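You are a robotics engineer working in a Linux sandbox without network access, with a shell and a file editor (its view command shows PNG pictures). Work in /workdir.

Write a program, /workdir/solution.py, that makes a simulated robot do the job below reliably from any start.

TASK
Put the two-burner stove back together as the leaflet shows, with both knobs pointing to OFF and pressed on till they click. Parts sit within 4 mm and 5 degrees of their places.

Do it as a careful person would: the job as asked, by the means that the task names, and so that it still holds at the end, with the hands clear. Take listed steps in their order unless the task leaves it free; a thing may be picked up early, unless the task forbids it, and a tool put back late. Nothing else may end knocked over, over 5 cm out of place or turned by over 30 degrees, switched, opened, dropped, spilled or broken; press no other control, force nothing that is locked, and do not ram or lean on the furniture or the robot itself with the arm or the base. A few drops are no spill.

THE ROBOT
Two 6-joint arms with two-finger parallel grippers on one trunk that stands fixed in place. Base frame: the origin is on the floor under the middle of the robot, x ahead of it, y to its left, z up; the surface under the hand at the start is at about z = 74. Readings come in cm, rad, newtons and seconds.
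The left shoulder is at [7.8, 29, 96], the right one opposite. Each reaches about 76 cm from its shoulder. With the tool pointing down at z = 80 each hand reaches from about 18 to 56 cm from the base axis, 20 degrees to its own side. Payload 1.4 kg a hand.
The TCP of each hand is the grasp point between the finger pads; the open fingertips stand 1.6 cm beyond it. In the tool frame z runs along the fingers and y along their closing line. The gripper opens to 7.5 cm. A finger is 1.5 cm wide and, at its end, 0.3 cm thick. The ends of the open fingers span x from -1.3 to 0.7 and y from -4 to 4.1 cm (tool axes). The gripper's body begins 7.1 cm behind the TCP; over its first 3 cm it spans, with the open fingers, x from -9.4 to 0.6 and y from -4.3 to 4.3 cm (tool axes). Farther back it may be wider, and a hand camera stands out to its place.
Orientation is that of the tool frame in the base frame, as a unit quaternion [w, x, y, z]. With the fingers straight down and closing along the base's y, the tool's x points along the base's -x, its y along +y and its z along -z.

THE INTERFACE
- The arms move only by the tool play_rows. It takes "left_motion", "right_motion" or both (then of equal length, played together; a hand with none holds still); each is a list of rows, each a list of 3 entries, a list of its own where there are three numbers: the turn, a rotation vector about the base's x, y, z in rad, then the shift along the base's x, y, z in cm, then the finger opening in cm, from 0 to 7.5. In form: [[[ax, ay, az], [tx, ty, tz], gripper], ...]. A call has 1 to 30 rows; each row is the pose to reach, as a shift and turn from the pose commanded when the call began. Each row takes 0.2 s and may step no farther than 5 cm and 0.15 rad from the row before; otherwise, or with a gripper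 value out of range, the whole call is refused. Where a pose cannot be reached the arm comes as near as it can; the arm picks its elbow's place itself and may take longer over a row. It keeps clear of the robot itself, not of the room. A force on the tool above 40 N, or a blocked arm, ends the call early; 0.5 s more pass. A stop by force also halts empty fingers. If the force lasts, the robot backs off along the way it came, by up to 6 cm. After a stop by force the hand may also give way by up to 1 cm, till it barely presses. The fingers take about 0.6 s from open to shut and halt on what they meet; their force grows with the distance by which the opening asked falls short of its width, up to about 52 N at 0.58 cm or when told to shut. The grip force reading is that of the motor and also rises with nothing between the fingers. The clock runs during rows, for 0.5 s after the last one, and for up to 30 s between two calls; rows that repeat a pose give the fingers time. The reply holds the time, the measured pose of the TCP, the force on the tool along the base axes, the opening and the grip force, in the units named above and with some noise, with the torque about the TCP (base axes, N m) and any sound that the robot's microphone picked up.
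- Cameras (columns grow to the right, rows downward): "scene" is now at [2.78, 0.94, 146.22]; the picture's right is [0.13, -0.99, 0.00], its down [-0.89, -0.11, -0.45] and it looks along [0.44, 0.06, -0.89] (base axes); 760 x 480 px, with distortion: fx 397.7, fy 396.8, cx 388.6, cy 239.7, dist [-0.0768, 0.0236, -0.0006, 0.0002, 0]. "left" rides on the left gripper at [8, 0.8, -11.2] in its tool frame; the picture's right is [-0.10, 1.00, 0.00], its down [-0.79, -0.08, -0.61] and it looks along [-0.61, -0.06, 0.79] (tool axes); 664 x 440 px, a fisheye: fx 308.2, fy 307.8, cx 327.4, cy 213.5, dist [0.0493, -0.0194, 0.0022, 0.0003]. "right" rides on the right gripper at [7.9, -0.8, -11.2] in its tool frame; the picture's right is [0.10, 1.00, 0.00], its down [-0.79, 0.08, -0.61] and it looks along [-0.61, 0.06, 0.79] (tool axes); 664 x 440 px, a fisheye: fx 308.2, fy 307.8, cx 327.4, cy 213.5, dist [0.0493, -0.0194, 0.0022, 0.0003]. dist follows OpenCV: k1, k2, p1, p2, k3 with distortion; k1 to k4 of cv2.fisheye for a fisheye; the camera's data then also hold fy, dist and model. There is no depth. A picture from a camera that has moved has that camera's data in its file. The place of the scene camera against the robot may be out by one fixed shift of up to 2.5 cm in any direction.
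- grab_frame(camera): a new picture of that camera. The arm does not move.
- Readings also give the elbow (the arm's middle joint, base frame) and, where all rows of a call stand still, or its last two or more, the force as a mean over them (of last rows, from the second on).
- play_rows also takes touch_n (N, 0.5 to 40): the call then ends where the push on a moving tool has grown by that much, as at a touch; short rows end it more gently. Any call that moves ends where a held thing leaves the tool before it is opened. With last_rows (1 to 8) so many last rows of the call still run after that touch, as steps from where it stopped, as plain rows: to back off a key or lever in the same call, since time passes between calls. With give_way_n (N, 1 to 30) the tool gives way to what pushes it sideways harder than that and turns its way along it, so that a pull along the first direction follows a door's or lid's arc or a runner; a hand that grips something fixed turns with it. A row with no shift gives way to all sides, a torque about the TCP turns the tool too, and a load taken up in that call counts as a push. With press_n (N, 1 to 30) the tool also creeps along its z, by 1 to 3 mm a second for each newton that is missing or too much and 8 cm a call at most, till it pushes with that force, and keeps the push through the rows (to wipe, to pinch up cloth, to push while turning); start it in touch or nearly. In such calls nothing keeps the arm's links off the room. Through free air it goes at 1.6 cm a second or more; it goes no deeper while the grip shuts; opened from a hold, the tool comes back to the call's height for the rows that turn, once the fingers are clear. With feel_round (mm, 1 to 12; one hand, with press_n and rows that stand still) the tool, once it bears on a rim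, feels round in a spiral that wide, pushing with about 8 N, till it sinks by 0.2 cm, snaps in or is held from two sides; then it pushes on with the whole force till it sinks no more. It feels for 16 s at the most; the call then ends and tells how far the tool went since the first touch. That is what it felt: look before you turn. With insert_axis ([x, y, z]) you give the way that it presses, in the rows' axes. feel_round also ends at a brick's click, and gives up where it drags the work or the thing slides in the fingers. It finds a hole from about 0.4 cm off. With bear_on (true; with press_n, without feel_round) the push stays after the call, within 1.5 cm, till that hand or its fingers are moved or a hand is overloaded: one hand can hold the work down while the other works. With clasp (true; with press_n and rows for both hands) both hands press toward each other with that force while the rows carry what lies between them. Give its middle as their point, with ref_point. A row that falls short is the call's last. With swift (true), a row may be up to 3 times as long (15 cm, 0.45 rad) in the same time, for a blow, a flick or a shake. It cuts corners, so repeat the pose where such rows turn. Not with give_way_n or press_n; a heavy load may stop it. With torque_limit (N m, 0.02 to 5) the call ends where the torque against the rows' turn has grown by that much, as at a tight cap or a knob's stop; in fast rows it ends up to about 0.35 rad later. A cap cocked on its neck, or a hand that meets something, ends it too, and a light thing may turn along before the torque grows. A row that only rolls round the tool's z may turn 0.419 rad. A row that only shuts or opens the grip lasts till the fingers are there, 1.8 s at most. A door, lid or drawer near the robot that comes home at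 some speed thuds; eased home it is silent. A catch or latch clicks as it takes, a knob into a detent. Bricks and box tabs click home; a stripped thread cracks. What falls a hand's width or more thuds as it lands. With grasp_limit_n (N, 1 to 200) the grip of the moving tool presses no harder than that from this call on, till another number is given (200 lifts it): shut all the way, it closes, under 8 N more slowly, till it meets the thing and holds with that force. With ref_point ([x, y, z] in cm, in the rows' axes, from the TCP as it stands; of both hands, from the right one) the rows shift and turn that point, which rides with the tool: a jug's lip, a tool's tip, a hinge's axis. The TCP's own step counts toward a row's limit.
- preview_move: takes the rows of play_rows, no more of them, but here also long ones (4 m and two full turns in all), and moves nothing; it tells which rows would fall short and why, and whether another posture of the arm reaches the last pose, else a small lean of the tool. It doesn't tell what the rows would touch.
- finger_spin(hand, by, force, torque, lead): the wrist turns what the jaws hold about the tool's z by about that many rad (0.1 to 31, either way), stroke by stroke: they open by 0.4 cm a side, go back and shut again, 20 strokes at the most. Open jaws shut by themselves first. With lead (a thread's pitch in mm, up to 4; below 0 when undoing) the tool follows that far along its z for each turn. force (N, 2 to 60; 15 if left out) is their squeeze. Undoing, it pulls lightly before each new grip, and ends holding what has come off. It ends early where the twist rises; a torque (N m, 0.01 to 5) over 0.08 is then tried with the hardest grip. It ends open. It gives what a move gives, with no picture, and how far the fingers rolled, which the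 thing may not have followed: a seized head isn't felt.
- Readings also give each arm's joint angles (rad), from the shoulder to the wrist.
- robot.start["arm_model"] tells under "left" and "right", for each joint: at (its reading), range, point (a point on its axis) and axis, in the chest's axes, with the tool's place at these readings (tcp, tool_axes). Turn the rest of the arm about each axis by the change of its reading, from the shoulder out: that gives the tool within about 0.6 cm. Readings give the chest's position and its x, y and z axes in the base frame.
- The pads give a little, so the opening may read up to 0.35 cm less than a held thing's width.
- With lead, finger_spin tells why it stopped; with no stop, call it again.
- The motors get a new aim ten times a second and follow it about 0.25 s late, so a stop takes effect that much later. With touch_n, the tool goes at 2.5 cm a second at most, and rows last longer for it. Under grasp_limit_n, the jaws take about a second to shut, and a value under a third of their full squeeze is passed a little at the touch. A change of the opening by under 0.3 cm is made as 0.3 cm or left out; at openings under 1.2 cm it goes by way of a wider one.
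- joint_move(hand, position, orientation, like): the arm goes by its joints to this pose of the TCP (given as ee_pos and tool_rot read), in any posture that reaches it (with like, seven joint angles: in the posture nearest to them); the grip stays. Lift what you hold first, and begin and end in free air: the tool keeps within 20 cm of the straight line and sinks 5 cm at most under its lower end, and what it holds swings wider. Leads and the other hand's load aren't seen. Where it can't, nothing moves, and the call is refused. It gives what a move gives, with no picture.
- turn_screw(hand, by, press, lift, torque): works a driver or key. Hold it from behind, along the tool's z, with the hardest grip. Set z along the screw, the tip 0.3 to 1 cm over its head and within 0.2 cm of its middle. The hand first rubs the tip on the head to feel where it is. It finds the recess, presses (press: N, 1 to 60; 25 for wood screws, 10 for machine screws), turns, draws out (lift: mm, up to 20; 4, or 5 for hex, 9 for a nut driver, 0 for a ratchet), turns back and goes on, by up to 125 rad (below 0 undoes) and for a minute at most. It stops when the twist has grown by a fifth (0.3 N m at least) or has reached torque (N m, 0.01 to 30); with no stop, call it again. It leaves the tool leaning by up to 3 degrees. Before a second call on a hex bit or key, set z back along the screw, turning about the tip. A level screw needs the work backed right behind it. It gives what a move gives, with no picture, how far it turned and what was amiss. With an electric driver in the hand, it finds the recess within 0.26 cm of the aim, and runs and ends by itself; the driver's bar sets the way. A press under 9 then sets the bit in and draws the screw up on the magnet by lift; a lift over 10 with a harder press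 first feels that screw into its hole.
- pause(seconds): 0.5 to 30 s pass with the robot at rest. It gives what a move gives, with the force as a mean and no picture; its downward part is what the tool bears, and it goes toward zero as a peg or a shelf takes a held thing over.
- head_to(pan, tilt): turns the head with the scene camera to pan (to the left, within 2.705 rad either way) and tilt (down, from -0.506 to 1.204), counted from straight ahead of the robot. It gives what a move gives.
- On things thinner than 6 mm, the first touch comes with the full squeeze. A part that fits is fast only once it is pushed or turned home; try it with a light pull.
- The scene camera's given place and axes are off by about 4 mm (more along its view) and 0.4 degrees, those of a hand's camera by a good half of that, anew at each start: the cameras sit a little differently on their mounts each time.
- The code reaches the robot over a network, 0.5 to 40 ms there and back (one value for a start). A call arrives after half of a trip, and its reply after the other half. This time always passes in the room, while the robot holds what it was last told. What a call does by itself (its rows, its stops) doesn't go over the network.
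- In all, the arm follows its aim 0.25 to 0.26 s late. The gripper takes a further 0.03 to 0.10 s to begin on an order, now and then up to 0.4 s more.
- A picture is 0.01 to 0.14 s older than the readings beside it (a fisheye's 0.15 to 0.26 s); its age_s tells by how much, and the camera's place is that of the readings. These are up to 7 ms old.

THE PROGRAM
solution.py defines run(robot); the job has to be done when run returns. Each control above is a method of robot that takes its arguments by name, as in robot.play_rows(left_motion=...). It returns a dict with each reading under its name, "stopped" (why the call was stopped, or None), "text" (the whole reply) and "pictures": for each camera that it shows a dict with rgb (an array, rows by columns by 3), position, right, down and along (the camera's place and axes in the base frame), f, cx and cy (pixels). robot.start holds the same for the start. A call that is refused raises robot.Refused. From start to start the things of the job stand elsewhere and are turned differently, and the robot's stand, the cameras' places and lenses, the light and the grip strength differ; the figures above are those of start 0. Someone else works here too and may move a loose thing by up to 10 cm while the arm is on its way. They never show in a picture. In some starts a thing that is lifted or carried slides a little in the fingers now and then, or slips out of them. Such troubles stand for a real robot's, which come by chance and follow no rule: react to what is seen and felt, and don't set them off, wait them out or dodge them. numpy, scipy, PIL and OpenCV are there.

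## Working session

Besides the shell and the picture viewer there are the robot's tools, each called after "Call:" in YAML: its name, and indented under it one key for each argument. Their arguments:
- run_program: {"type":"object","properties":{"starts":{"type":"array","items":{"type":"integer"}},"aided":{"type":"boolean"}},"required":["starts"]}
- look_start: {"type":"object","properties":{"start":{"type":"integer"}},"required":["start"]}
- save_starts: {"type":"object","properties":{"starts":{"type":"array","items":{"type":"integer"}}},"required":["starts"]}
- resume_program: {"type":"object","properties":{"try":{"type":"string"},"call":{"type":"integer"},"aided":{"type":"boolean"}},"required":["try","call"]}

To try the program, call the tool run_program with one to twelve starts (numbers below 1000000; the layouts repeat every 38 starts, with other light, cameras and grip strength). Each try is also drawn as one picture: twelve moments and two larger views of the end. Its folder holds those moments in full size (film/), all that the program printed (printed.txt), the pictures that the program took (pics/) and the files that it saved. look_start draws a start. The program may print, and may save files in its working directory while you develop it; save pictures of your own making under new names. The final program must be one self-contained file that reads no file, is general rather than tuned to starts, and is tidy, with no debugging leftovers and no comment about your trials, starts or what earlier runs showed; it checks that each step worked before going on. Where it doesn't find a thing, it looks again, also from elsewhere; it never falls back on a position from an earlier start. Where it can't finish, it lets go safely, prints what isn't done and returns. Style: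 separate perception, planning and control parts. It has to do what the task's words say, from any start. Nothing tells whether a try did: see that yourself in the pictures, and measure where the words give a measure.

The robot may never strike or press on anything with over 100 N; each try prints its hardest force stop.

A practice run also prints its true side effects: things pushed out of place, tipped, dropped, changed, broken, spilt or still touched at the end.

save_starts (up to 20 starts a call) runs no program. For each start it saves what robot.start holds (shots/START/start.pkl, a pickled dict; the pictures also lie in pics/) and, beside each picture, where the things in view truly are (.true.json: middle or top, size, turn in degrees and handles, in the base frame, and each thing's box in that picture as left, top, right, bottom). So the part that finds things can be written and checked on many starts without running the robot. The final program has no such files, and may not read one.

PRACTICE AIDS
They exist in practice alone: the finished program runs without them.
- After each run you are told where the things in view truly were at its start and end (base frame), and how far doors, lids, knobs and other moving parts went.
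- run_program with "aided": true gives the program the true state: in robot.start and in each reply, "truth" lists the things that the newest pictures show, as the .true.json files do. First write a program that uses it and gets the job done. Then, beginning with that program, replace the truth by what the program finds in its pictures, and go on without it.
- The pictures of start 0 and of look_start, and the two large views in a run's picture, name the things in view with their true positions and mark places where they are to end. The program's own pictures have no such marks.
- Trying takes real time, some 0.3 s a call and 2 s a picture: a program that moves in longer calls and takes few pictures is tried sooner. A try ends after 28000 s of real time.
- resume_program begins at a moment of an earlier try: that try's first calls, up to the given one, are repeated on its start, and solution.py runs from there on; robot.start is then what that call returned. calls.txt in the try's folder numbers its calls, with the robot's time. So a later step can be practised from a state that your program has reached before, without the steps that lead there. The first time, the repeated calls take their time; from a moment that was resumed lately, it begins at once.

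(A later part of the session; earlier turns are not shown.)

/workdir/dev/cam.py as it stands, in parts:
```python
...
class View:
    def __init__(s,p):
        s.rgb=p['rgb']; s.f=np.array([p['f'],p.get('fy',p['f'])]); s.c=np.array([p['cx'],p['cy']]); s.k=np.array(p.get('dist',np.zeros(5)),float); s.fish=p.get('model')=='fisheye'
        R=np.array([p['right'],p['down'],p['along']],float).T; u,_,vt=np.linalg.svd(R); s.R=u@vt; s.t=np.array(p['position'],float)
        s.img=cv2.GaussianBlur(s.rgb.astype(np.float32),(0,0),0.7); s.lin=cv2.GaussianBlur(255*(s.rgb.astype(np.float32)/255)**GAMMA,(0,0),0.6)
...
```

View /tmp/a.png

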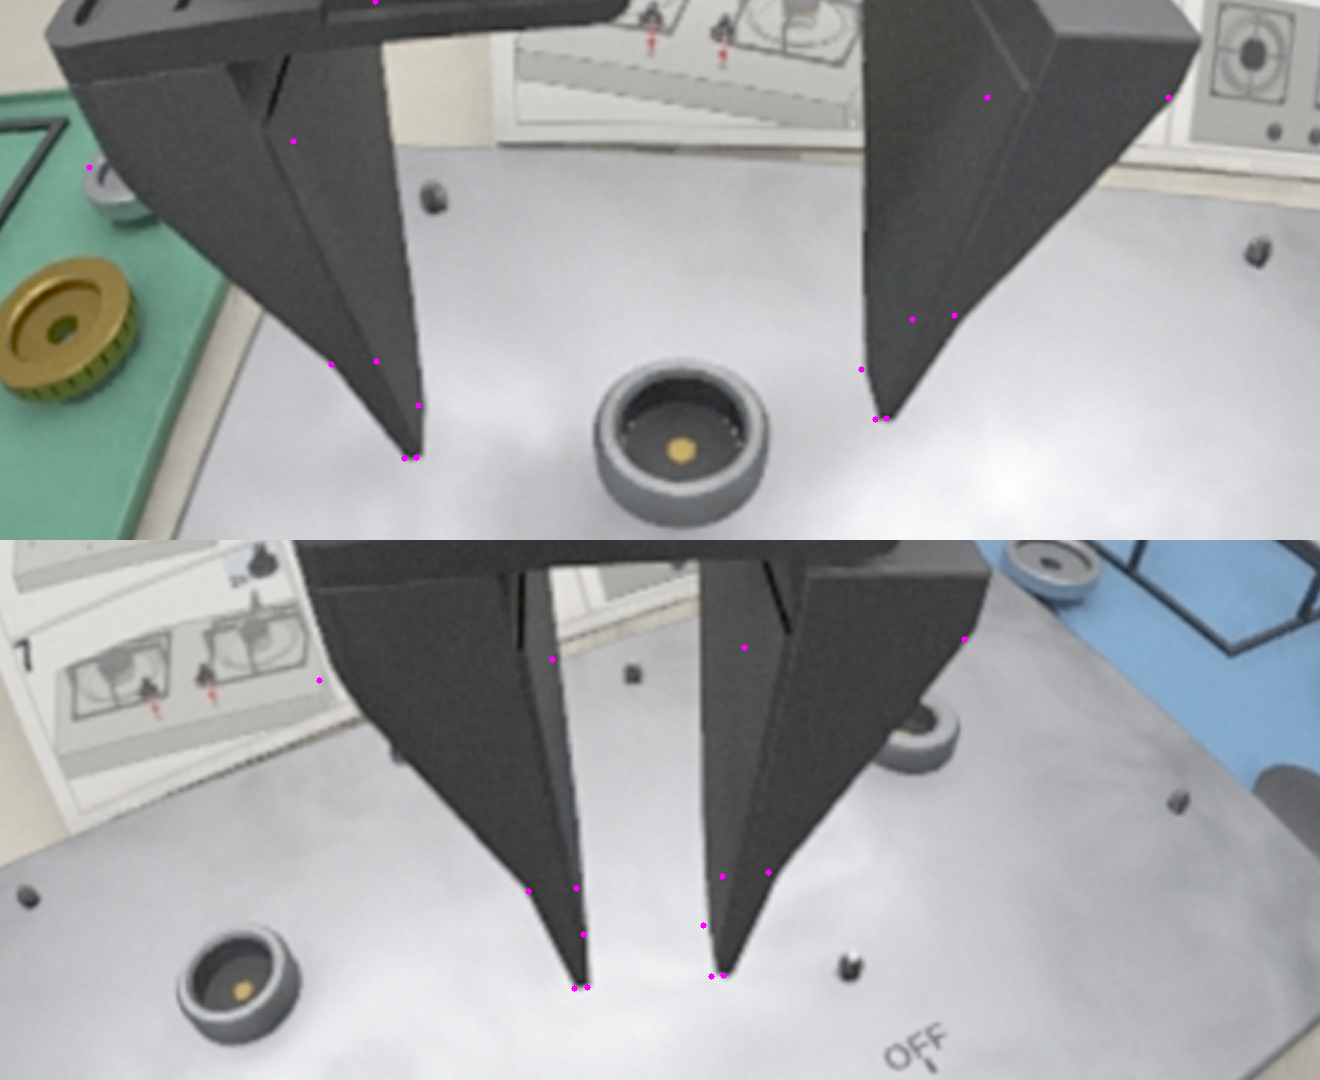

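```bash
mkdir -p /workdir/dev/src; cd /workdir/dev/src
cat > 0_head.py <<'E'
"""Reassemble the two-burner stove in the order of its leaflet.

Lengths are in cm and angles in rad. A pose is a 4 x 4 matrix. A part's frame lies in the
middle of its foot; the stove's lies in the middle of its top plate, with x toward OFF.
"""
from dataclasses import dataclass, field
from itertools import product

import cv2
import numpy as np
from numpy.linalg import inv, norm
from scipy.optimize import least_squares
from scipy.spatial.transform import Rotation

DEG = np.pi / 180
AHEAD, ACROSS, UP = np.eye(3)
SIDE = {"left": 1, "right": -1}


def turn(vector):
    return Rotation.from_rotvec(vector).as_matrix()


def turn_of(matrix):
    return Rotation.from_matrix(matrix[:3, :3]).as_rotvec()


def pose(position=(0, 0, 0), rotation=np.eye(3)):
    result = np.eye(4)
    result[:3, :3], result[:3, 3] = rotation, position
    return result


def upright(position, yaw=0.0):
    return pose(position, turn(UP * yaw))


def carried(frame, points):
    return np.asarray(points, float) @ frame[:3, :3].T + frame[:3, 3]


def yaw_of(frame):
    return np.arctan2(frame[1, 0] - frame[0, 1], frame[0, 0] + frame[1, 1])


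def lean_of(frame):
    return np.arccos(np.clip(frame[2, 2], -1, 1))


def wrapped(angle, period=2 * np.pi):
    return (angle + period / 2) % period - period / 2


def gap(start, end):
    """Turn and shift that lead from one pose to another, in the base's axes."""
    return np.r_[turn_of(end[:3, :3] @ start[:3, :3].T), end[:3, 3] - start[:3, 3]]


def nudged(frame, step):
    return pose(frame[:3, 3] + step[3:], turn(step[:3]) @ frame[:3, :3])


def raised(frame, height):
    return pose(UP * height) @ frame


E
cat > 1_shapes.py <<'E'
# ======================================================================================
# The things: their edges as a camera sees them, and their bulk
# ======================================================================================
# An outline has one row for each edge point: place, tangent, outward direction,
# polarity (1 if the outside is brighter, -1 if darker, 0 if either) and weight.

def circle(height, radius, eye=None, half=0, centre=(0, 0), polarity=0, weight=1.0, step=0.3):
    """A level circle; half = 1 keeps the part that faces the eye, -1 the part behind."""
    angle = np.linspace(0, 2 * np.pi, max(10, int(2 * np.pi * radius / step)), endpoint=False)
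    out = np.c_[np.cos(angle), np.sin(angle), 0 * angle]
    points = np.r_[centre, height] + radius * out
    rows = np.c_[points, np.cross(UP, out), out, np.tile((polarity, weight), (len(out), 1))]
    return rows[((eye - points) * out).sum(1) * half > 0] if half else rows


def segment(start, end, out, polarity=0, weight=1.0, step=0.6):
    start, along = np.asarray(start, float), np.subtract(end, start)
    count = max(2, int(norm(along) / step))
    points = start + np.outer((np.arange(count) + 0.5) / count, along)
    return np.c_[points, np.tile(np.r_[along / norm(along), out, polarity, weight], (count, 1))]


def post_outline(centre, radius, height, eye):
    """The foot and both flanks of a small dark post."""
    toward = eye[:2] - centre
    rows = [circle(0, radius, eye, 1, centre, polarity=1)]
    for sign in (1, -1):
        angle = np.arctan2(toward[1], toward[0]) + sign * np.arccos(min(radius / norm(toward), 1))
        out = np.array([np.cos(angle), np.sin(angle), 0])
        foot = np.r_[centre, 0.05] + radius * out
        rows.append(segment(foot, foot + UP * height, out, 1, step=height / 3.1))
    return np.vstack(rows)


@dataclass
class Box:
    low: np.ndarray
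    high: np.ndarray

    def __post_init__(self):
        self.low, self.high = np.sort([self.low, self.high], axis=0).astype(float)

    def hides(self, points, eye, margin):
        ray = eye - points + 1e-9
        a, b = (self.low - margin - points) / ray, (self.high + margin - points) / ray
        enter, leave = np.minimum(a, b).max(1), np.maximum(a, b).min(1)
        return (enter < leave) & (leave > 0) & (enter < 1)

    def distance(self, points):
        return np.maximum(self.low - points, points - self.high).max(-1)

    def outline(self, eye, polarity, step=0.6):
        rows, corners = [], np.array([self.low, self.high])
        for a, i, j in product(range(3), (0, 1), (0, 1)):
            b, c = (a + 1) % 3, (a + 2) % 3
            start, out = self.low.copy(), np.zeros(3)
            start[b], start[c], out[b], out[c] = corners[i, b], corners[j, c], 2 * i - 1, 2 * j - 1
            facing = (eye - start) * out > 0
            if facing[b] != facing[c]:
                end = np.where(np.arange(3) == a, self.high, start)
                rows.append(segment(start, end, out, polarity, step=step))
        return np.vstack(rows)


@dataclass
class Disc:
    radius: float
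    bottom: float
    top: float
    centre: tuple = (0, 0)

    def hides(self, points, eye, margin):
        ray, start = eye - points + 1e-9, points[:, :2] - self.centre
        a, b = ((z - points[:, 2]) / ray[:, 2] for z in (self.bottom, self.top))
        enter, leave = np.maximum(np.minimum(a, b), 0), np.minimum(np.maximum(a, b), 1)
        nearest = np.clip(-(start * ray[:, :2]).sum(1) / (ray[:, :2] ** 2).sum(1), enter, leave)
        return (enter < leave) & (norm(start + nearest[:, None] * ray[:, :2], axis=1) < self.radius + margin)

    def distance(self, points):
        beside = norm(points[..., :2] - self.centre, axis=-1) - self.radius
        return np.maximum(beside, np.maximum(self.bottom - points[..., 2], points[..., 2] - self.top))


def seen_through(rows, eye, height, radius):
    """Those rows that the eye sees through a level round opening."""
    share = (height - rows[:, 2]) / (eye[2] - rows[:, 2])
    return rows[norm(rows[:, :2] + share[:, None] * (eye[:2] - rows[:, :2]), axis=1) < radius - 0.12]


class Stove:
    HALF = np.array([13.45, 23.4])
    HEIGHT = 6.2
    PIN_OFFSET = 7.38
    BORE = {"left": 1.39, "right": 1.10}
    BURNER = {side: np.array([3.23, 12.0 * sign]) for side, sign in SIDE.items()}
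    STEM = {side: np.array([-10.26, 5.0 * sign]) for side, sign in SIDE.items()}
    period = 2 * np.pi

    def __init__(self):
        self.pins = [burner + self.PIN_OFFSET * np.array(corner)
                     for burner in self.BURNER.values() for corner in product((1, -1), repeat=2)]
        self.solids = ([Box(np.r_[-self.HALF, -self.HEIGHT], np.r_[self.HALF, -0.25])]
                       + [Disc(1.9, 0, 1.2, centre) for centre in self.BURNER.values()]
                       + [Disc(0.4, 0, 0.9, centre) for centre in self.pins]
                       + [Disc(0.3, 0, 1.4, centre) for centre in self.STEM.values()])

    def outline(self, eye):
        x, y = self.HALF
        rows = [post_outline(pin, 0.385, 0.55, eye) for pin in self.pins]
        for side, sign in SIDE.items():
            burner, stem = self.BURNER[side], self.STEM[side]
            rows += [segment((sign * x, -y, -0.2), (sign * x, y, -0.2), sign * AHEAD, weight=0.3),
                     segment((-x, sign * y, -0.2), (x, sign * y, -0.2), sign * ACROSS, weight=0.3),
                     circle(1.1, self.BORE[side], centre=burner, polarity=1),
                     circle(1.1, 1.87, eye, -1, burner),
                     circle(0, 1.91, eye, 1, burner, polarity=1),
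                     post_outline(stem, 0.3, 1.1, eye),
                     circle(0, 0.35, centre=stem + (0, 2.737), polarity=1),
                     circle(0, 0.17, centre=stem + (-1.847, 2.275), polarity=1, weight=0.5)]
        return np.vstack(rows)


class Pan:
    colour, period = "grey", 0
    radius, height = 7.2, 1.2
    solids = [Disc(radius, 0, height)]

    def outline(self, eye):
        floor = np.vstack([circle(0.1, 5.74, step=0.5), circle(0.1, 2.05)])
        return np.vstack([circle(1.2, self.radius, step=0.5), circle(1.19, 6.55, step=0.5),
                          seen_through(floor, eye, 1.2, 6.55)])


@dataclass(eq=False)
class Socket:
    """A burner cup or flame ring: a band with a spigot below it and a recess on top."""
    colour: str
    radius: float
    height: float
    band_bottom: float
    recess_radius: float
    recess_floor: float
    period = 0

    def __post_init__(self):
        self.solids = [Disc(self.radius, self.band_bottom, self.height)]

    def outline(self, eye):
        rim = self.height - 0.05
        floor = np.vstack([circle(self.recess_floor, self.recess_radius - 0.15, eye, -1),
                           circle(self.recess_floor, 0.71, step=0.2)])
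        return np.vstack([circle(rim, self.radius, eye, -1),
                          circle(rim, self.radius, eye, 1, weight=0.5),
                          circle(self.band_bottom, self.radius, eye, 1, weight=0.3),
                          circle(rim - 0.03, self.recess_radius),
                          seen_through(floor, eye, rim, self.recess_radius)])


@dataclass(eq=False)
class Cap:
    radius: float
    colour, period = "dark", 0
    height, band_bottom = 1.2, 0.45

    def __post_init__(self):
        self.solids = [Disc(self.radius, self.band_bottom, 1.05)]

    def outline(self, eye):
        return np.vstack([circle(1.0, self.radius, eye, -1, step=0.2),
                          circle(self.band_bottom, self.radius, eye, 1, weight=0.6, step=0.2),
                          circle(0.85, self.radius - 0.05, eye, 1, weight=0.3, step=0.2)])


class Support:
    """A square frame with four uprights whose prongs point to its middle."""
    colour, period = "dark", np.pi / 2
    radius, height = 8.5, 5.15
    solids = [Box(*(np.array(box) @ turn(UP * quarter * np.pi / 2).T))
              for box, quarter in product([[(7.9, -8.5, 0), (8.5, 8.5, 0.51)],
                                           [(7.73, -0.227, 0.51), (8.48, 0.227, 5.15)],
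                                           [(2.63, -0.227, 4.32), (8.48, 0.227, 5.15)]], range(4))]

    def outline(self, eye):
        rows = []
        for box in self.solids:
            edge = box.outline(eye, 1)
            hidden = [other.hides(edge[:, :3], eye, 0.08) for other in self.solids if other is not box]
            rows.append(edge[~np.any(hidden, axis=0)])
        return np.vstack(rows)


class Knob:
    """A disc with a fin along x, whose white pointer lies on the +x half."""
    colour, period = "dark", 2 * np.pi
    radius, height = 1.8, 2.3
    fin = Box((-1.6, -0.53, 0.72), (1.6, 0.53, 2.3))
    solids = [Disc(radius, 0, 0.72), fin]

    def outline(self, eye):
        disc = np.vstack([circle(0.72, self.radius, eye, -1, polarity=1, step=0.2),
                          circle(0, self.radius, eye, 1, polarity=1, weight=0.5, step=0.2)])
        fin = self.fin.outline(eye, 0, 0.25)
        fin = fin[fin[:, 2] > 0.8]
        against_disc = self.solids[0].hides(2 * fin[:, :3] - eye, eye, 0)
        fin[:, 10] = np.where(against_disc, 0.3, 1)
        pointer = [segment((0.21, y, 2.3), (1.4, y, 2.3), np.sign(y) * ACROSS, -1, step=0.15)
                   for y in (0.126, -0.126)]
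        return np.vstack([disc[~self.fin.hides(disc[:, :3], eye, 0.08)], fin, *pointer,
                          segment((0.21, -0.06, 2.3), (0.21, 0.06, 2.3), -AHEAD, -1)])


@dataclass(eq=False)
class Fingers:
    """The two fingers in the tool's frame."""
    opening: float
    TIP = 1.7
    solids = ()

    def outline(self, eye):
        rows = []
        for sign in (1, -1):
            inner = sign * self.opening / 2
            root, bend, tip = [(0.5, inner + sign * thickness, z)
                               for thickness, z in ((1.9, -3.8), (0.65, -1), (0.2, self.TIP))]
            rows += [segment(root, bend, sign * ACROSS, 1, 0.3, 0.2),
                     segment(bend, tip, sign * ACROSS, 1, 1, 0.2),
                     segment(tip, (0.5, inner, self.TIP), UP, 1, 3),
                     segment((-0.6, inner, 1.57), (-3.0, inner, -1.55), -sign * ACROSS, 1, 0.3, 0.3)]
        return np.vstack(rows)

    def hulls(self):
        """Convex pieces that cover what the hand's own camera sees of the gripper."""
        pieces = [[(0.5, y, z) for y, z in product((4.4, -4.4), (-7, -14))],
                  [(0.5, self.opening / 2 + y, z) for y, z in product((2.4, -3.55), (-6, -8))]]
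        for sign in (1, -1):
            for piece in ([(0.5, 0, 1.7), (0.5, 0.2, 1.7), (0.5, 0.65, -1), (0.5, 0, -6), (-6.5, 0, -6), (-0.5, 0, 1.7)],
                          [(0.5, 0.65, -1), (0.5, 2.45, -5), (0.5, 2.45, -7), (0.5, 0, -7), (0.5, 0, -1)]):
                pieces.append([(x, sign * (self.opening / 2 + y), z) for x, y, z in piece])
        return [np.array(piece) for piece in pieces]


STOVE, PAN, SUPPORT, KNOB = Stove(), Pan(), Support(), Knob()
CUP = {"left": Socket("grey", 2.9, 2.1, 0.95, 2.38, 1.38), "right": Socket("grey", 2.3, 2.1, 0.95, 1.74, 1.38)}
RING = {"left": Socket("brass", 3.0, 1.7, 0.6, 2.09, 0.97), "right": Socket("brass", 2.4, 1.7, 0.6, 1.46, 0.97)}
CAP = {"left": Cap(3.1), "right": Cap(2.5)}


E
cat > 2_perception.py <<'E'
# ======================================================================================
# Perception
# ======================================================================================

GAMMA = 2.2


def sample(image, pixels):
    u, v = pixels[..., 0].astype(np.float32), pixels[..., 1].astype(np.float32)
    return cv2.remap(image, u, v, cv2.INTER_LINEAR, borderMode=cv2.BORDER_REPLICATE)


class View:
    """One picture with its lens and the camera's pose."""

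    def __init__(self, picture):
        rgb = picture["rgb"].astype(np.float32)
        self.image = cv2.GaussianBlur(rgb, (0, 0), 0.7)
        self.light = cv2.GaussianBlur(255 * (rgb / 255) ** GAMMA, (0, 0), 0.6)
        self.focal = np.array([picture["f"], picture.get("fy", picture["f"])])
        self.centre = np.array([picture["cx"], picture["cy"]])
        self.distortion = np.array(picture.get("dist", np.zeros(5)), float)
        self.fisheye = picture.get("model") == "fisheye"
        axes = np.array([picture["right"], picture["down"], picture["along"]], float).T
        self.camera = pose(picture["position"], Rotation.from_matrix(axes).as_matrix())
        self.usable = np.zeros(rgb.shape[:2], np.uint8)
        self.usable[3:-3, 3:-3] = 1
        if self.fisheye:
            v, u = np.indices(self.usable.shape)
            self.usable[np.hypot(u - self.centre[0], v - self.centre[1]) > 1.07 * self.focal[0]] = 0

    @property
    def eye(self):
        return self.camera[:3, 3]

    def project(self, points):
        x, y, z = np.moveaxis((points - self.eye) @ self.camera[:3, :3], -1, 0)
        k = self.distortion
        if self.fisheye:
            radius = np.hypot(x, y) + 1e-9
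            angle = np.arctan2(radius, z)
            scale = angle * np.polyval(np.r_[k[3::-1], 1], np.minimum(angle ** 2, 2.5)) / radius
            return np.stack([x * scale, y * scale], -1) * self.focal + self.centre
        x, y = x / np.maximum(z, 1e-3), y / np.maximum(z, 1e-3)
        square = np.minimum(x * x + y * y, 2.5)
        scale = np.polyval([k[4], k[1], k[0], 1], square) + 2 * (k[2] * y + k[3] * x)
        return np.stack([x * scale + k[3] * square, y * scale + k[2] * square], -1) * self.focal + self.centre

    def shows(self, pixels):
        u, v = np.moveaxis(np.clip(np.round(pixels), 0, np.array(self.usable.shape[::-1]) - 1).astype(int), -1, 0)
        return self.usable[v, u] > 0

    def leave_out(self, corners, margin=4):
        """Ignore the part of the picture that a convex body covers."""
        rim = np.vstack([corners + (np.roll(corners, 1, 0) - corners) * share for share in (0, 0.33, 0.66)])
        hull = cv2.convexHull(self.project(rim).round().astype(np.int32))
        cv2.fillConvexPoly(self.usable, hull, 0)
        cv2.polylines(self.usable, [hull], True, 0, 2 * margin + 1)


@dataclass
class Sighting:
    pose: np.ndarray
    score: float = 0.0          # share of the visible outline that lies on edges in the picture
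    seen: float = 0.0           # share of the outline that is visible
    covariance: np.ndarray = None


def visible_outline(view, frame, bodies, blockers):
    """The visible outline of bodies, given as (shape, pose in frame), and its share of the whole."""
    placed = [(shape, frame @ local) for shape, local in bodies]
    pieces, total = [], 0.0
    for index, (shape, place) in enumerate(placed):
        rows = shape.outline(carried(inv(place), view.eye))
        points = carried(place, rows[:, :3])
        keep = view.shows(view.project(points))
        for other, other_place in placed[:index] + placed[index + 1:] + list(blockers):
            local, eye = carried(inv(other_place), points), carried(inv(other_place), view.eye)
            for solid in other.solids[:1] if other is STOVE else other.solids:
                keep &= ~solid.hides(local, eye, 0.1)
        local = bodies[index][1]
        total += rows[:, 10].sum()
        pieces.append(np.c_[carried(local, rows[:, :3]), rows[:, 3:6] @ local[:3, :3].T,
                            rows[:, 6:9] @ local[:3, :3].T, rows[:, 9:]][keep])
    rows = np.vstack(pieces)
    return rows, rows[:, 10].sum() / total


def edges_near(view, rows, frame, reach):
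    """Along each row's normal in the picture: where edges lie (px) and how clear they are."""
    pixels = view.project(carried(frame, rows[:, :3]))
    tangent = view.project(carried(frame, rows[:, :3] + 0.02 * rows[:, 3:6])) - pixels
    tangent /= norm(tangent, axis=1, keepdims=True) + 1e-9
    outward = view.project(carried(frame, rows[:, :3] + 0.02 * rows[:, 6:9])) - pixels
    normal = tangent[:, ::-1] * (1, -1)
    normal *= np.where((outward * normal).sum(1) < 0, -1, 1)[:, None]
    steps = np.arange(-reach - 3, reach + 4.0)
    across = pixels[:, None] + steps[:, None] * normal[:, None]
    profile = np.mean([sample(view.light, across + s * tangent[:, None]) for s in (-1, 0, 1)], axis=0)
    slope = (profile[:, 2:] - profile[:, :-2]) / 2
    size = np.sqrt((slope ** 2).mean(2))
    before, here, after = size[:, :-2], size[:, 1:-1], size[:, 2:]
    peak = (here >= before) & (here > after) & (slope[:, 1:-1].sum(2) * rows[:, 9, None] >= 0)
    offset = steps[2:-2] + np.where(peak, 0.5 * (before - after) / np.minimum(before - 2 * here + after, -1e-6), 0)
    grey = (profile[:, 2:-2].mean(2) / 255 + 1e-4) ** (1 / GAMMA)
    contrast = here / (GAMMA * grey ** (GAMMA - 1)) / (7.6 * grey + 1.5)
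    return pixels, normal, offset, np.where(peak & (contrast > 0.5), contrast ** 2 / (1 + contrast ** 2), 0)


def fit(view, bodies, guess, spread, blockers=(), pivot=None, reaches=(8, 5, 3, 2, 2)):
    """Move rigidly joined bodies from a guessed pose till their outline lies on the picture's edges.

    spread holds how far the guess may be out: three turns about the pivot, then three shifts.
    """
    pivot = guess[:3, 3] if pivot is None else pivot
    prior, step, frame = np.diag(np.asarray(spread, float) ** -2), np.zeros(6), guess
    for reach in reaches:
        rows, seen = visible_outline(view, frame, bodies, blockers)
        if len(rows) < 10:
            return Sighting(guess)
        start, normal, offset, clarity = edges_near(view, rows, frame, reach)
        for width in reach * np.array([0.6, 0.45, 0.35]):
            points = carried(frame, rows[:, :3])
            pixels = view.project(points)
            by_shift = np.stack([((view.project(points + 0.01 * axis) - pixels) * normal).sum(1) / 0.01
                                 for axis in np.eye(3)], 1)
            jacobian = np.c_[np.cross(points - pivot - step[3:], by_shift), by_shift]
            misses = offset - ((pixels - start) * normal).sum(1)[:, None]
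            matches = clarity * np.exp(-0.5 * (misses / width) ** 2)
            best = np.arange(len(rows)), matches.argmax(1)
            weight = matches[best] * rows[:, 10]
            weighted = jacobian.T * weight / (2 * width) ** 2
            information = weighted @ jacobian + prior
            step = step + np.linalg.solve(information, weighted @ misses[best] - prior @ step)
            frame = pose(pivot + step[3:], turn(step[:3])) @ pose(-pivot) @ guess
    return Sighting(frame, weight.sum() / rows[:, 10].sum(), seen, inv(information))


def spread(lean, yaw, shift, rise):
    return np.array([lean * DEG, lean * DEG, yaw * DEG, shift, shift, rise])


def alone(shape):
    return [(shape, np.eye(4))]


class TopView:
    """The picture laid onto level planes over a patch of the table, for a search by templates."""

    def __init__(self, view, centre, half, cell):
        self.view, self.cell, self.planes = view, cell, {}
        self.grid = np.stack(np.meshgrid(*(c + np.arange(-h, h, cell) for c, h in zip(centre, half)),
                                         indexing="ij"), -1)

    def edges(self, height):
        """Edge direction, as cosine and sine of the doubled angle, weighted by clarity."""
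        if height not in self.planes:
            pixels = self.view.project(np.dstack([self.grid, np.full(self.grid.shape[:2], height)]))
            top = sample(self.view.image, pixels)
            dx, dy = cv2.Sobel(top, -1, 0, 1) / 8, cv2.Sobel(top, -1, 1, 0) / 8
            usable = cv2.erode(self.view.shows(pixels).astype(np.uint8), np.ones((3, 3), np.uint8))
            scale = usable / ((dx * dx + dy * dy).mean(2) + (0.03 * top.mean(2) + 1.5) ** 2)
            self.planes[height] = (dx * dx - dy * dy).mean(2) * scale, (2 * dx * dy).mean(2) * scale
        return self.planes[height]

    def match(self, rows, floor, yaw):
        """How well the level edges among the rows match with their origin at each cell."""
        rows = rows[np.abs(rows[:, 5]) < 0.5]
        rotation, layers = turn(UP * yaw), np.round((floor + rows[:, 2]) / 0.7)
        cells = np.round((rows[:, :3] @ rotation.T)[:, :2] / self.cell).astype(int)
        tangent = rows[:, 3:6] @ rotation.T
        angle, size, score = 2 * np.arctan2(tangent[:, 0], -tangent[:, 1]), np.abs(cells).max(0), 0
        for layer in np.unique(layers):
            share = rows[:, 10] * (layers == layer) / rows[:, 10].sum()
            for plane, wave in zip(self.edges(0.7 * layer), (np.cos, np.sin)):
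                kernel = np.zeros(2 * size + 1, np.float32)
                np.add.at(kernel, tuple((cells + size).T), wave(angle) * share)
                score = score + cv2.filter2D(plane, -1, kernel, borderType=cv2.BORDER_CONSTANT)
        return score

    def candidates(self, shape, floor, yaws, count):
        """The upright poses of a shape that match best, as (match, pose)."""
        rows = shape.outline(UP * 100)
        scores = np.array([self.match(rows, floor, yaw) for yaw in yaws])
        best, found, clear = scores.max(0), [], int(1.5 / self.cell)
        for _ in range(count):
            i, j = np.unravel_index(best.argmax(), best.shape)
            found.append((best[i, j], upright(np.r_[self.grid[i, j], floor], yaws[scores[:, i, j].argmax()])))
            cv2.circle(best, (int(j), int(i)), clear, -1, -1)
        return found


def surface_colour(view, shape, frame):
    """The middling colour of a part's top, or None if too little of it shows."""
    if shape is SUPPORT:
        points = np.vstack([np.linspace(box.low, box.high, 8)[1:-1] for box in shape.solids[8:]])
        points[:, :2] = np.vstack([np.linspace(box.low, box.high, 8)[1:-1, :2] for box in shape.solids[8:]])
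    else:
        height = {PAN: 0.1, KNOB: 0.72}.get(shape, shape.height - 0.1)
        points = circle(height, shape.radius * (0.6 if shape is PAN else 0.85))[:, :3]
    pixels = view.project(carried(frame, points))
    pixels = pixels[view.shows(pixels)]
    return np.median(sample(view.image, pixels[None])[0], axis=0) if len(pixels) > 5 else None


E
cd ..; cat > build.sh <<'E'
#!/bin/bash
# build.sh [devfile] : concatenates the sources (+ optional dev tail) into solution.py and dev/sol.py
cd /workdir/dev; cat src/[0-9]_*.py > sol.py
if [ -n "$1" ]; then cat sol.py "$@" > ../solution.py; fi
E
chmod +x build.sh; ./build.sh
cat > data.py <<'E'
import pickle,glob,numpy as np,cv2
from sol import *
NAMES={'drip pan':PAN,'large burner cup':CUP['left'],'small burner cup':CUP['right'],'large flame ring':RING['left'],'small flame ring':RING['right'],'large burner cap':CAP['left'],'small burner cap':CAP['right'],'pan support':SUPPORT,'stove knob':KNOB}
def rpose(r,h):
    q=r[h+'_tool_rot']; return pose(r[h+'_ee_pos'],Rotation.from_quat([q[1],q[2],q[3],q[0]]).as_matrix())
def load(run):
    L=pickle.load(open(glob.glob(f'/workdir/runs/{run}*/log.pkl')[0],'rb')); out=[]; last=None
    for name,k,r,cmd in L:
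        if 'left_ee_pos' in r: last=r
        if name=='grab_frame':
            v=View(r['pictures'][k['camera']]); v.rgb=r['pictures'][k['camera']]['rgb']; v.cam=k['camera']; v.read=last; v.truth=r.get('truth')
            if v.cam!='scene': v.tool=rpose(last,v.cam); v.g=last[v.cam+'_gripper_width']
            out.append(v)
    return out
def tpose(t):
    if t['name']=='two-burner stove':
        T=upright(np.r_[t['centre'][:2],80.2],(t['yaw']+90)*DEG); return T@pose((-.9,0,0))
    return upright(np.r_[t['centre'][:2],t['foot_top_z'][0]],(t['yaw']+90)*DEG)
def draw(v,bodies,T,sc=2,im=None,col=(255,0,255),blockers=()):
    if im is None: im=cv2.resize(v.rgb,None,fx=sc,fy=sc,interpolation=cv2.INTER_CUBIC)
    rows,_=visible_outline(v,T,bodies,blockers)
    for p in v.project(carried(T,rows[:,:3])): cv2.circle(im,tuple(((p+.5)*sc-.5).round().astype(int)),1,col,-1)
    return im
E
cat > /tmp/t.py <<'E'
import sys; sys.path.insert(0,'/workdir/dev')
from data import *
np.set_printoptions(precision=2,suppress=True,linewidth=200)
A=[]
for run in ['006_start9','006_start18']+[f'007_start{s}' for s in (4,7,8,12,15,16,20,25)]:
    V=load(run)
    for h in SIDE:
        o=[]
        for v in V:
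            if v.cam==h and v.g>7:
                v.camera=inv(v.tool)@v.camera
                s=fit(v,alone(Fingers(v.g)),np.eye(4),spread(.25,.25,.2,.2),pivot=v.eye)
                o.append(np.r_[gap(np.eye(4),s.pose)*np.r_[[57.3]*3,1,1,1],s.score])
        o=np.array(o); m=np.median(o,0); A.append(m); print(run,h,len(o),m,np.median(abs(o-m),0)*1.5,v.eye)
A=np.array(A); print(A[::2].mean(0),A[1::2].mean(0),A.std(0))
E
python /tmp/t.py
```

```text
006_start9 left 30 [-0.03  0.04  0.08  0.12 -0.05 -0.13  0.75] [0.02 0.01 0.03 0.02 0.03 0.02 0.03] [  2.95   0.15 146.32]
006_start9 right 26 [-0.01  0.1  -0.12  0.35  0.16 -0.15  0.54] [0.02 0.03 0.03 0.05 0.03 0.05 0.03] [  2.95   0.15 146.32]
006_start18 left 29 [-0.01  0.19  0.04  0.51 -0.02 -0.02  0.51] [0.02 0.07 0.02 0.04 0.04 0.13 0.04] [  3.07  -0.49 146.43]
006_start18 right 26 [ 0.04  0.11  0.03  0.29 -0.17 -0.04  0.53] [0.01 0.02 0.01 0.04 0.03 0.03 0.01] [  3.07  -0.49 146.43]
007_start4 left 12 [-0.02  0.02 -0.04  0.29  0.16 -0.16  0.72] [0.03 0.02 0.03 0.03 0.01 0.05 0.03] [ 25.6  -37.68  90.9 ]
007_start4 right 10 [-0.06  0.04 -0.02  0.21  0.09 -0.16  0.52] [0.01 0.02 0.01 0.04 0.02 0.01 0.02] [  7.95  -0.88 -11.17]
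007_start7 left 12 [ 0.01  0.06 -0.01  0.16  0.03 -0.09  0.52] [0.02 0.05 0.01 0.04 0.02 0.14 0.01] [ 23.26 -21.48  90.31]
007_start7 right 12 [-0.01  0.13 -0.02  0.53  0.01 -0.15  0.57] [0.04 0.02 0.04 0.03 0.03 0.05 0.06] [  8.01  -0.88 -11.2 ]
007_start8 left 12 [ 0.04  0.1   0.08  0.3  -0.16 -0.13  0.5 ] [0.02 0.07 0.02 0.03 0.03 0.22 0.04] [ 26.13 -24.72  91.75]
007_start8 right 10 [-0.    0.1  -0.06  0.4   0.06 -0.17  0.53] [0.04 0.08 0.02 0.04 0.04 0.12 0.06] [  8.03  -0.68 -11.22]
007_start12 left 12 [-0.07  0.06  0.03  0.4   0.13 -0.22  0.61] [0.03 0.02 0.02 0.05 0.05 0.03 0.03] [ 17.4  -33.3   89.34]
007_start12 right 12 [ 0.02  0.08  0.03  0.32 -0.13 -0.05  0.53] [0.01 0.01 0.02 0.05 0.06 0.01 0.02] [  7.83  -0.84 -11.11]
007_start15 left 12 [-0.02  0.12 -0.    0.25  0.05 -0.    0.52] [0.02 0.02 0.01 0.04 0.02 0.02 0.01] [ 30.49 -37.99  93.89]
007_start15 right 10 [ 0.01 -0.06 -0.14 -0.01  0.19 -0.26  0.7 ] [0.02 0.   0.02 0.03 0.02 0.03 0.02] [  7.99  -0.62 -11.17]
007_start16 left 12 [ 0.02  0.   -0.04  0.15  0.05 -0.18  0.72] [0.01 0.01 0.02 0.05 0.02 0.03 0.03] [ 30.03 -34.39  92.74]
007_start16 right 7 [ 0.05 -0.03  0.06  0.12 -0.23 -0.32  0.54] [0.02 0.01 0.01 0.02 0.02 0.07 0.02] [  7.92  -0.91 -11.19]
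007_start20 left 12 [-0.01  0.04  0.01  0.42  0.04 -0.1   0.69] [0.01 0.01 0.02 0.02 0.01 0.02 0.05] [ 23.28 -27.84  90.46]
007_start20 right 12 [ 0.03  0.02 -0.06  0.16  0.01 -0.15  0.73] [0.03 0.03 0.01 0.07 0.02 0.02 0.04] [  7.85  -0.7  -11.09]
007_start25 left 12 [-0.02  0.03 -0.02  0.26  0.16 -0.15  0.74] [0.01 0.01 0.01 0.04 0.02 0.02 0.03] [ 19.95 -41.96  94.3 ]
007_start25 right 10 [-0.03  0.14 -0.01  0.49  0.01 -0.1   0.47] [0.01 0.02 0.02 0.05 0.02 0.02 0.05] [  7.98  -0.91 -11.13]
[-0.01  0.07  0.01  0.29  0.04 -0.12  0.63] [ 0.01  0.06 -0.03  0.29 -0.   -0.15  0.56] [0.03 0.06 0.06 0.14 0.12 0.08 0.1 ]
```

```bash
cd /workdir/dev; cat > fingerba.py <<'E'
from data import *
np.set_printoptions(precision=2,suppress=True,linewidth=200)
def rows_of(P,g):
    xn,zt,t0,zb,tb,tr,xf,xf2,yi=P; rows=[]
    def seg(a,b,out,n,w):
        a,b=np.array(a,float),np.array(b,float); s=(np.arange(n)+.5)/n
        return np.c_[a+s[:,None]*(b-a),np.tile(np.r_[(b-a)/norm(b-a),out,1,w],(n,1))]
    for sg in (1,-1):
        i=sg*(g/2+yi); root,bend,tip=(xn,i+sg*tr,-3.8),(xn,i+sg*tb,zb),(xn,i+sg*t0,zt)
        rows+=[seg(root,bend,sg*ACROSS,12,.5),seg(bend,tip,sg*ACROSS,12,1),seg(tip,(xn,i,zt),UP,2,2),seg((xf,i,zt),(xf2,i,-2),-sg*ACROSS,12,.5),seg((xn,i,zt),(xf,i,zt),-sg*ACROSS,4,.5)]
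    return np.vstack(rows)
G=[]
for run in ['006_start9','006_start18']+[f'007_start{s}' for s in (4,7,8,12,15,16,20,25)]:
    V=load(run)
    for h in SIDE:
        vs=[v for v in V if v.cam==h]; vs=vs[:8]+[v for v in vs if 3<v.g<7]
        for v in vs: v.c0=inv(v.tool)@v.camera
        G.append(vs)
P=np.array([.7,1.6,.2,-1,.65,1.9,-.4,-3.2,0]); X=np.zeros((len(G),6))
for reach in (8,5,4,3,3,2,2,2,2):
    n=len(P)+6*len(G); H=np.zeros((n,n)); b=np.zeros(n); sc=[]; R=[]
    for gi,vs in enumerate(G):
        for v in vs:
            def px(P,x): v.camera=nudged(v.c0,x); return v.project(rows_of(P,v.g)[:,:3])
            rows=rows_of(P,v.g); px(P,X[gi]); uv,nn,off,st=edges_near(v,rows,np.eye(4),reach)
            k=st*np.exp(-.5*(off/(reach*.45))**2); j=np.arange(len(k)),k.argmax(1); w=k[j]*rows[:,10]/len(vs); r=off[j]; sc.append(k[j].mean()); R.append(np.where(k[j]>.3,r,np.nan))
            J=np.zeros((len(r),n))
            for a in range(len(P)): J[:,a]=((px(P+1e-3*np.eye(len(P))[a],X[gi])-uv)*nn).sum(1)/1e-3
            for a in range(6): J[:,len(P)+6*gi+a]=((px(P,X[gi]+1e-4*np.eye(6)[a])-uv)*nn).sum(1)/1e-4
            H+=J.T@(J*w[:,None])/.25; b+=J.T@(w*r)/.25
    pr=np.r_[np.full(len(P),1/.5**2),np.tile(spread(.15,.15,.13,.13)**-2,len(G))]
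    d=np.linalg.solve(H+np.diag(pr),b-pr*np.r_[P*0,X.ravel()]); P=P+d[:len(P)]; X+=d[len(P):].reshape(-1,6)
    print(reach,P,np.mean(sc).round(3))
print(X.mean(0)*[57,57,57,1,1,1],X.std(0)*[57,57,57,1,1,1]); print(np.nanmedian(R,0).reshape(2,-1).round(1))
E
python fingerba.py
```

```text
8 [ 0.58  1.77  0.28 -0.89  0.76  1.97 -0.69 -3.48  0.06] 0.689
5 [ 0.59  1.76  0.29 -0.96  0.77  1.95 -0.72 -3.42  0.05] 0.879
4 [ 0.6   1.73  0.3  -0.99  0.78  1.94 -0.7  -3.38  0.05] 0.879
3 [ 0.61  1.71  0.3  -1.01  0.77  1.93 -0.68 -3.35  0.04] 0.838
3 [ 0.62  1.7   0.3  -1.01  0.77  1.93 -0.68 -3.34  0.04] 0.839
2 [ 0.63  1.68  0.3  -1.03  0.77  1.92 -0.66 -3.31  0.03] 0.754
2 [ 0.63  1.67  0.3  -1.04  0.77  1.92 -0.65 -3.3   0.03] 0.755
2 [ 0.63  1.67  0.3  -1.04  0.77  1.92 -0.65 -3.29  0.03] 0.755
2 [ 0.63  1.66  0.3  -1.04  0.77  1.92 -0.65 -3.29  0.03] 0.755
[-0.01  0.    0.01 -0.   -0.02  0.  ] [0.08 0.05 0.07 0.16 0.12 0.19]
[[-0.   0.   0.   0.1  0.1 -0.   0.   0.  -0.  -0.  -0.   0.   0.1 -0.   0.   0.   0.  -0.  -0.  -0.   0.   0.  -0.  -0.1  0.1 -0.2 -0.3 -0.2 -0.   0.1  0.3  0.3  0.2  0.1  0.  -0.1 -0.1 -0.3 -0.
   0.1  0.2 -0. ]
 [ 0.  -0.  -0.  -0.  -0.  -0.  -0.1 -0.  -0.  -0.  -0.   0.  -0.  -0.1 -0.1 -0.1 -0.1 -0.1 -0.1  0.  -0.   0.  -0.  -0.   0.2 -0.1 -0.4 -0.2 -0.   0.1  0.3  0.3  0.2  0.1 -0.  -0.2 -0.3 -0.3  0.1
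   0.   0.2 -0.1]]
```

```bash
cd /workdir/dev; python - <<'E'
s=open('src/1_shapes.py').read()
a=s.index('@dataclass(eq=False)\nclass Fingers'); b=s.index('STOVE, PAN, SUPPORT, KNOB')
s=s[:a]+'''@dataclass(eq=False)
class Fingers:
    """The two fingers in the tool's frame; the hand's camera faces their side at x = NEAR."""
    opening: float
    TIP, NEAR, FAR = 1.65, 0.63, -0.65
    FLARE = 0.72                                            # widening toward -x for each cm from the tip
    THICKNESS = ((TIP, 0.3), (-1.04, 0.77), (-3.8, 1.92))   # (z, thickness)
    solids = ()

    def outline(self, eye):
        rows = []
        for sign in (1, -1):
            inner, out = sign * (self.opening / 2 + 0.03), sign * ACROSS
            tip, bend, root = [(self.NEAR, inner + sign * thickness, z) for z, thickness in self.THICKNESS]
            near, far = (self.NEAR, inner, self.TIP), (self.FAR, inner, self.TIP)
            rows += [segment(root, bend, out, 1, 0.5, 0.25), segment(bend, tip, out, 1, 1, 0.22),
                     segment(tip, near, UP, 1, 2), segment(near, far, -out, 1, 0.5, 0.3),
                     segment(far, far - 3.6 * np.array([self.FLARE, 0, 1]), -out, 1, 0.5, 0.37)]
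        return np.vstack(rows)

    def hulls(self):
        """Convex pieces that cover what the hand's own camera sees of the gripper."""
        x, half = self.NEAR, self.opening / 2
        pieces = [[(x, y, z) for y, z in product((4.4, -4.4), (-7, -14))],
                  [(x, half + y, z) for y, z in product((2.4, -3.55), (-6, -8))]]
        blade = [(x, 0, self.TIP), (x, 0.3, self.TIP), (x, 0.77, -1), (x, 0, -6), (-6.5, 0, -6), (self.FAR, 0, self.TIP)]
        root = [(x, 0.77, -1), (x, 2.45, -5), (x, 2.45, -7), (x, 0, -7), (x, 0, -1)]
        pieces += [(np.array(piece) + half * ACROSS) * (1, sign, 1) for piece in (blade, root) for sign in (1, -1)]
        return [np.array(piece) for piece in pieces]


'''+s[b:]
open('src/1_shapes.py','w').write(s)
E
cat > src/3_arm.py <<'E'
# ======================================================================================
# Planning: the arm
# ======================================================================================

SHOULDER_OFFSET, UPPER_ARM, FOREARM, ELBOW_BEND, WRIST, HAND, HAND_OFFSET = 2.0, 26.4, 25.22, 0.2406, 7.4, 16.65, 4.35
JOINT_LOW = np.array([-2.583, -1.536, ELBOW_BEND, -1.536, 0.035, -2.059])
JOINT_HIGH = np.array([2.583, 2.059, 3.054, 1.536, 3.107, 2.059])


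def arm_base(hand):
    return np.array([6.0, 30.0 * SIDE[hand], 96.0])


def bearing(hand, point):
    offset = point[:2] - arm_base(hand)[:2]
    return np.arctan2(offset[1], offset[0])


def tool_rotation(yaw, tilt=0.0, roll=0.0):
    """Fingers down, then tilted forward about their closing line, then yawed; roll is about the fingers."""
    return turn(UP * yaw) @ turn(-ACROSS * tilt) @ np.diag([-1.0, 1, -1]) @ turn(UP * roll)


def solve_arm(hand, tool):
    """The joint angles for a tool pose, and each joint's axis and a point on it."""
    x, z = tool[:3, 0], tool[:3, 2]
    wrist = tool[:3, 3] - HAND * z - HAND_OFFSET * x
    swing = bearing(hand, wrist)
    out, normal = np.array([np.cos(swing), np.sin(swing), 0]), np.array([-np.sin(swing), np.cos(swing), 0])
    pitch = np.arctan2(z @ out, z[2]) % (2 * np.pi)
    link = out * np.sin(pitch) + UP * np.cos(pitch)
    shoulder, forearm_end = arm_base(hand) + SHOULDER_OFFSET * out, wrist - WRIST * link
    span = forearm_end - shoulder
    bend = np.arccos(np.clip((span @ span - UPPER_ARM ** 2 - FOREARM ** 2) / (2 * UPPER_ARM * FOREARM), -1, 1))
    lift = np.arctan2(span @ out, span[2]) - np.arctan2(FOREARM * np.sin(bend), UPPER_ARM + FOREARM * np.cos(bend))
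    elbow, hinge = shoulder + UPPER_ARM * (out * np.sin(lift) + UP * np.cos(lift)), np.cross(normal, link)
    angles = np.array([swing, lift, bend + ELBOW_BEND, pitch - lift - bend - ELBOW_BEND,
                       np.pi / 2 + np.arcsin(np.clip(z @ normal, -1, 1)),
                       np.arctan2(x @ np.cross(z, hinge), x @ hinge)])
    return (angles, np.array([UP, normal, normal, normal, -hinge, z]),
            np.array([arm_base(hand), shoulder, elbow, forearm_end, wrist, wrist]))


def joint_margin(hand, tool):
    """How far the joint nearest to its limit is from it; not above 0 where the pose is out of reach."""
    angles = solve_arm(hand, tool)[0]
    return min((angles - JOINT_LOW).min(), (JOINT_HIGH - angles).min())


class Calibration:
    """Relates the pose that an arm reads to the pose where its tool truly is.

    The unknowns are six joint offsets, a turn and a shift of the tool on the wrist, and a shift
    of the whole arm against the room as the scene camera has measured it.
    """
    PRIOR = np.r_[np.full(6, 0.7 * DEG), np.full(3, 3 * DEG), np.full(3, 0.5), np.full(3, 1.5)]
    PLAY = np.r_[np.full(3, 0.35 * DEG), np.full(3, 0.12)]

    def __init__(self, hand):
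        self.hand, self.errors, self.samples = hand, np.zeros(15), []

    def influence(self, reading):
        _, axes, points = solve_arm(self.hand, reading)
        result = np.zeros((6, 15))
        result[:, :6] = np.c_[axes, np.cross(axes, reading[:3, 3] - points)].T
        result[:3, 6:9] = result[3:, 9:12] = reading[:3, :3]
        result[3:, 12:] = np.eye(3)
        return result

    def true_pose(self, reading):
        return nudged(reading, self.influence(reading) @ self.errors)

    def reading_for(self, true):
        reading = true
        for _ in range(3):
            reading = nudged(true, -self.influence(reading) @ self.errors)
        return reading

    def learn(self, reading, true, covariance):
        self.samples.append((self.influence(reading), gap(reading, true), inv(covariance + np.diag(self.PLAY ** 2))))
        information = np.diag(self.PRIOR ** -2) + sum(j.T @ w @ j for j, _, w in self.samples)
        self.errors = np.linalg.solve(information, sum(j.T @ w @ miss for j, miss, w in self.samples))


E
cat >> src/2_perception.py <<'E'
def search(view, shape, floor, centre, half, yaws, freedom, cell=0.2, count=3, blockers=()):
    """Sightings of a shape that stands within half of centre, the best first."""
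    top = TopView(view, centre, np.add(half, getattr(shape, "radius", 25)), cell)
    found = [fit(view, alone(shape), guess, freedom, blockers) for _, guess in top.candidates(shape, floor, yaws, count)]
    return sorted(found, key=lambda sighting: -sighting.score * min(1, 2 * sighting.seen))


def find_stove_from_hand(view, expected):
    """The stove in a hand camera's picture while that camera's pose may be out by several degrees."""
    given, found = view.camera, []
    for lean in product((-3 * DEG, 0, 3 * DEG), repeat=2):
        view.camera = nudged(given, np.r_[lean, 0, 0, 0, 0])
        top = TopView(view, expected[:2, 3], STOVE.HALF + 9, 0.3)
        yaws = yaw_of(expected) + np.arange(-6, 7, 1.5) * DEG
        found += [(match, given @ inv(view.camera) @ guess) for match, guess in top.candidates(STOVE, expected[2, 3], yaws, 1)]
    view.camera = given
    found.sort(key=lambda candidate: -candidate[0])
    return max((fit(view, alone(STOVE), guess, spread(3, 2, 1, 2), reaches=(14, 10, 7, 5, 3, 2, 2))
                for _, guess in found[:5]), key=lambda sighting: sighting.score)


E
./build.sh; cat > /tmp/t.py <<'E'
import sys,time; sys.path.insert(0,'/workdir/dev')
from data import *
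np.set_printoptions(precision=2,suppress=True,linewidth=200)
K=np.r_[[57.3]*3,1,1,1]
out={}
for run in ['006_start9','006_start18']:
    V=load(run); ST=[tpose(t) for v in V for t in v.truth if t['name']=='two-burner stove'][0]
    for h in SIDE:
        vs=[v for v in V if v.cam==h][:26]; S=[]
        v=vs[1]; c=v.camera; v.camera=inv(v.tool)@c; he=fit(v,alone(Fingers(v.g)),np.eye(4),spread(.15,.15,.2,.2),pivot=v.eye); v.camera=c
        for i,v in enumerate(vs):
            v.camera=v.tool@inv(he.pose)@inv(v.tool)@v.camera
            c=v.camera; v.camera=inv(v.tool)@c
            for p in Fingers(v.g).hulls(): v.leave_out(p)
            v.camera=c; t=time.time()
            s=find_stove_from_hand(v,nudged(ST,np.r_[0,0,0,np.random.uniform(-1.5,1.5,3)])); t=time.time()-t
            s=fit(v,alone(STOVE),s.pose,spread(3,3,2,2),pivot=v.tool[:3,3],reaches=(3,2))
            S.append((v.tool,ST@inv(s.pose)@v.tool,s.covariance,s.score,s.seen))
        print(run,h,he.score,t,np.array([s[3] for s in S]),np.array([s[4] for s in S]))
        out[run,h]=S
pickle.dump(out,open('/tmp/cal.pkl','wb'))
E
python /tmp/t.py
```

```text
006_start9 left 0.9096729391497176 2.274480104446411 [0.85 0.72 0.76 0.79 0.72 0.75 0.73 0.78 0.74 0.67 0.84 0.65 0.77 0.69 0.7  0.68 0.72 0.73 0.75 0.73 0.75 0.36 0.73 0.72 0.71 0.8 ] [0.72 0.64 0.79 0.65 0.62 0.67 0.64 0.69 0.73 0.6  0.53 0.64 0.72 0.62 0.77 0.68 0.51 0.72 0.37 0.66 0.37 0.34 0.71 0.78 0.39 0.68]
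006_start9 right 0.9157622291204583 2.2853896617889404 [0.86 0.75 0.73 0.65 0.75 0.72 0.78 0.7  0.78 0.78 0.7  0.64 0.83 0.81 0.79 0.66 0.76 0.88 0.66 0.78 0.82 0.74 0.77 0.72 0.83 0.84] [0.71 0.65 0.77 0.68 0.71 0.66 0.89 0.42 0.68 0.69 0.53 0.52 0.71 0.63 0.76 0.84 0.74 0.5  0.6  0.66 0.65 0.82 0.79 0.63 0.68 0.63]
006_start18 left 0.9313775585057917 2.0597193241119385 [0.72 0.73 0.81 0.74 0.68 0.73 0.69 0.66 0.7  0.73 0.68 0.7  0.74 0.72 0.7  0.74 0.74 0.74 0.67 0.79 0.74 0.73 0.76 0.74 0.81 0.81] [0.61 0.79 0.63 0.6  0.64 0.71 0.6  0.62 0.56 0.72 0.63 0.48 0.74 0.73 0.38 0.51 0.69 0.71 0.67 0.69 0.74 0.64 0.82 0.77 0.66 0.66]
006_start18 right 0.8948538257080058 1.4312589168548584 [0.77 0.66 0.72 0.73 0.7  0.64 0.78 0.23 0.78 0.68 0.72 0.82 0.66 0.78 0.68 0.78 0.74 0.73 0.71 0.75 0.78 0.78 0.72 0.8  0.78 0.76] [0.71 0.41 0.73 0.76 0.47 0.48 0.76 0.58 0.73 0.88 0.78 0.59 0.6  0.7  0.38 0.64 0.84 0.77 0.65 0.76 0.6  0.76 0.76 0.66 0.75 0.73]
```

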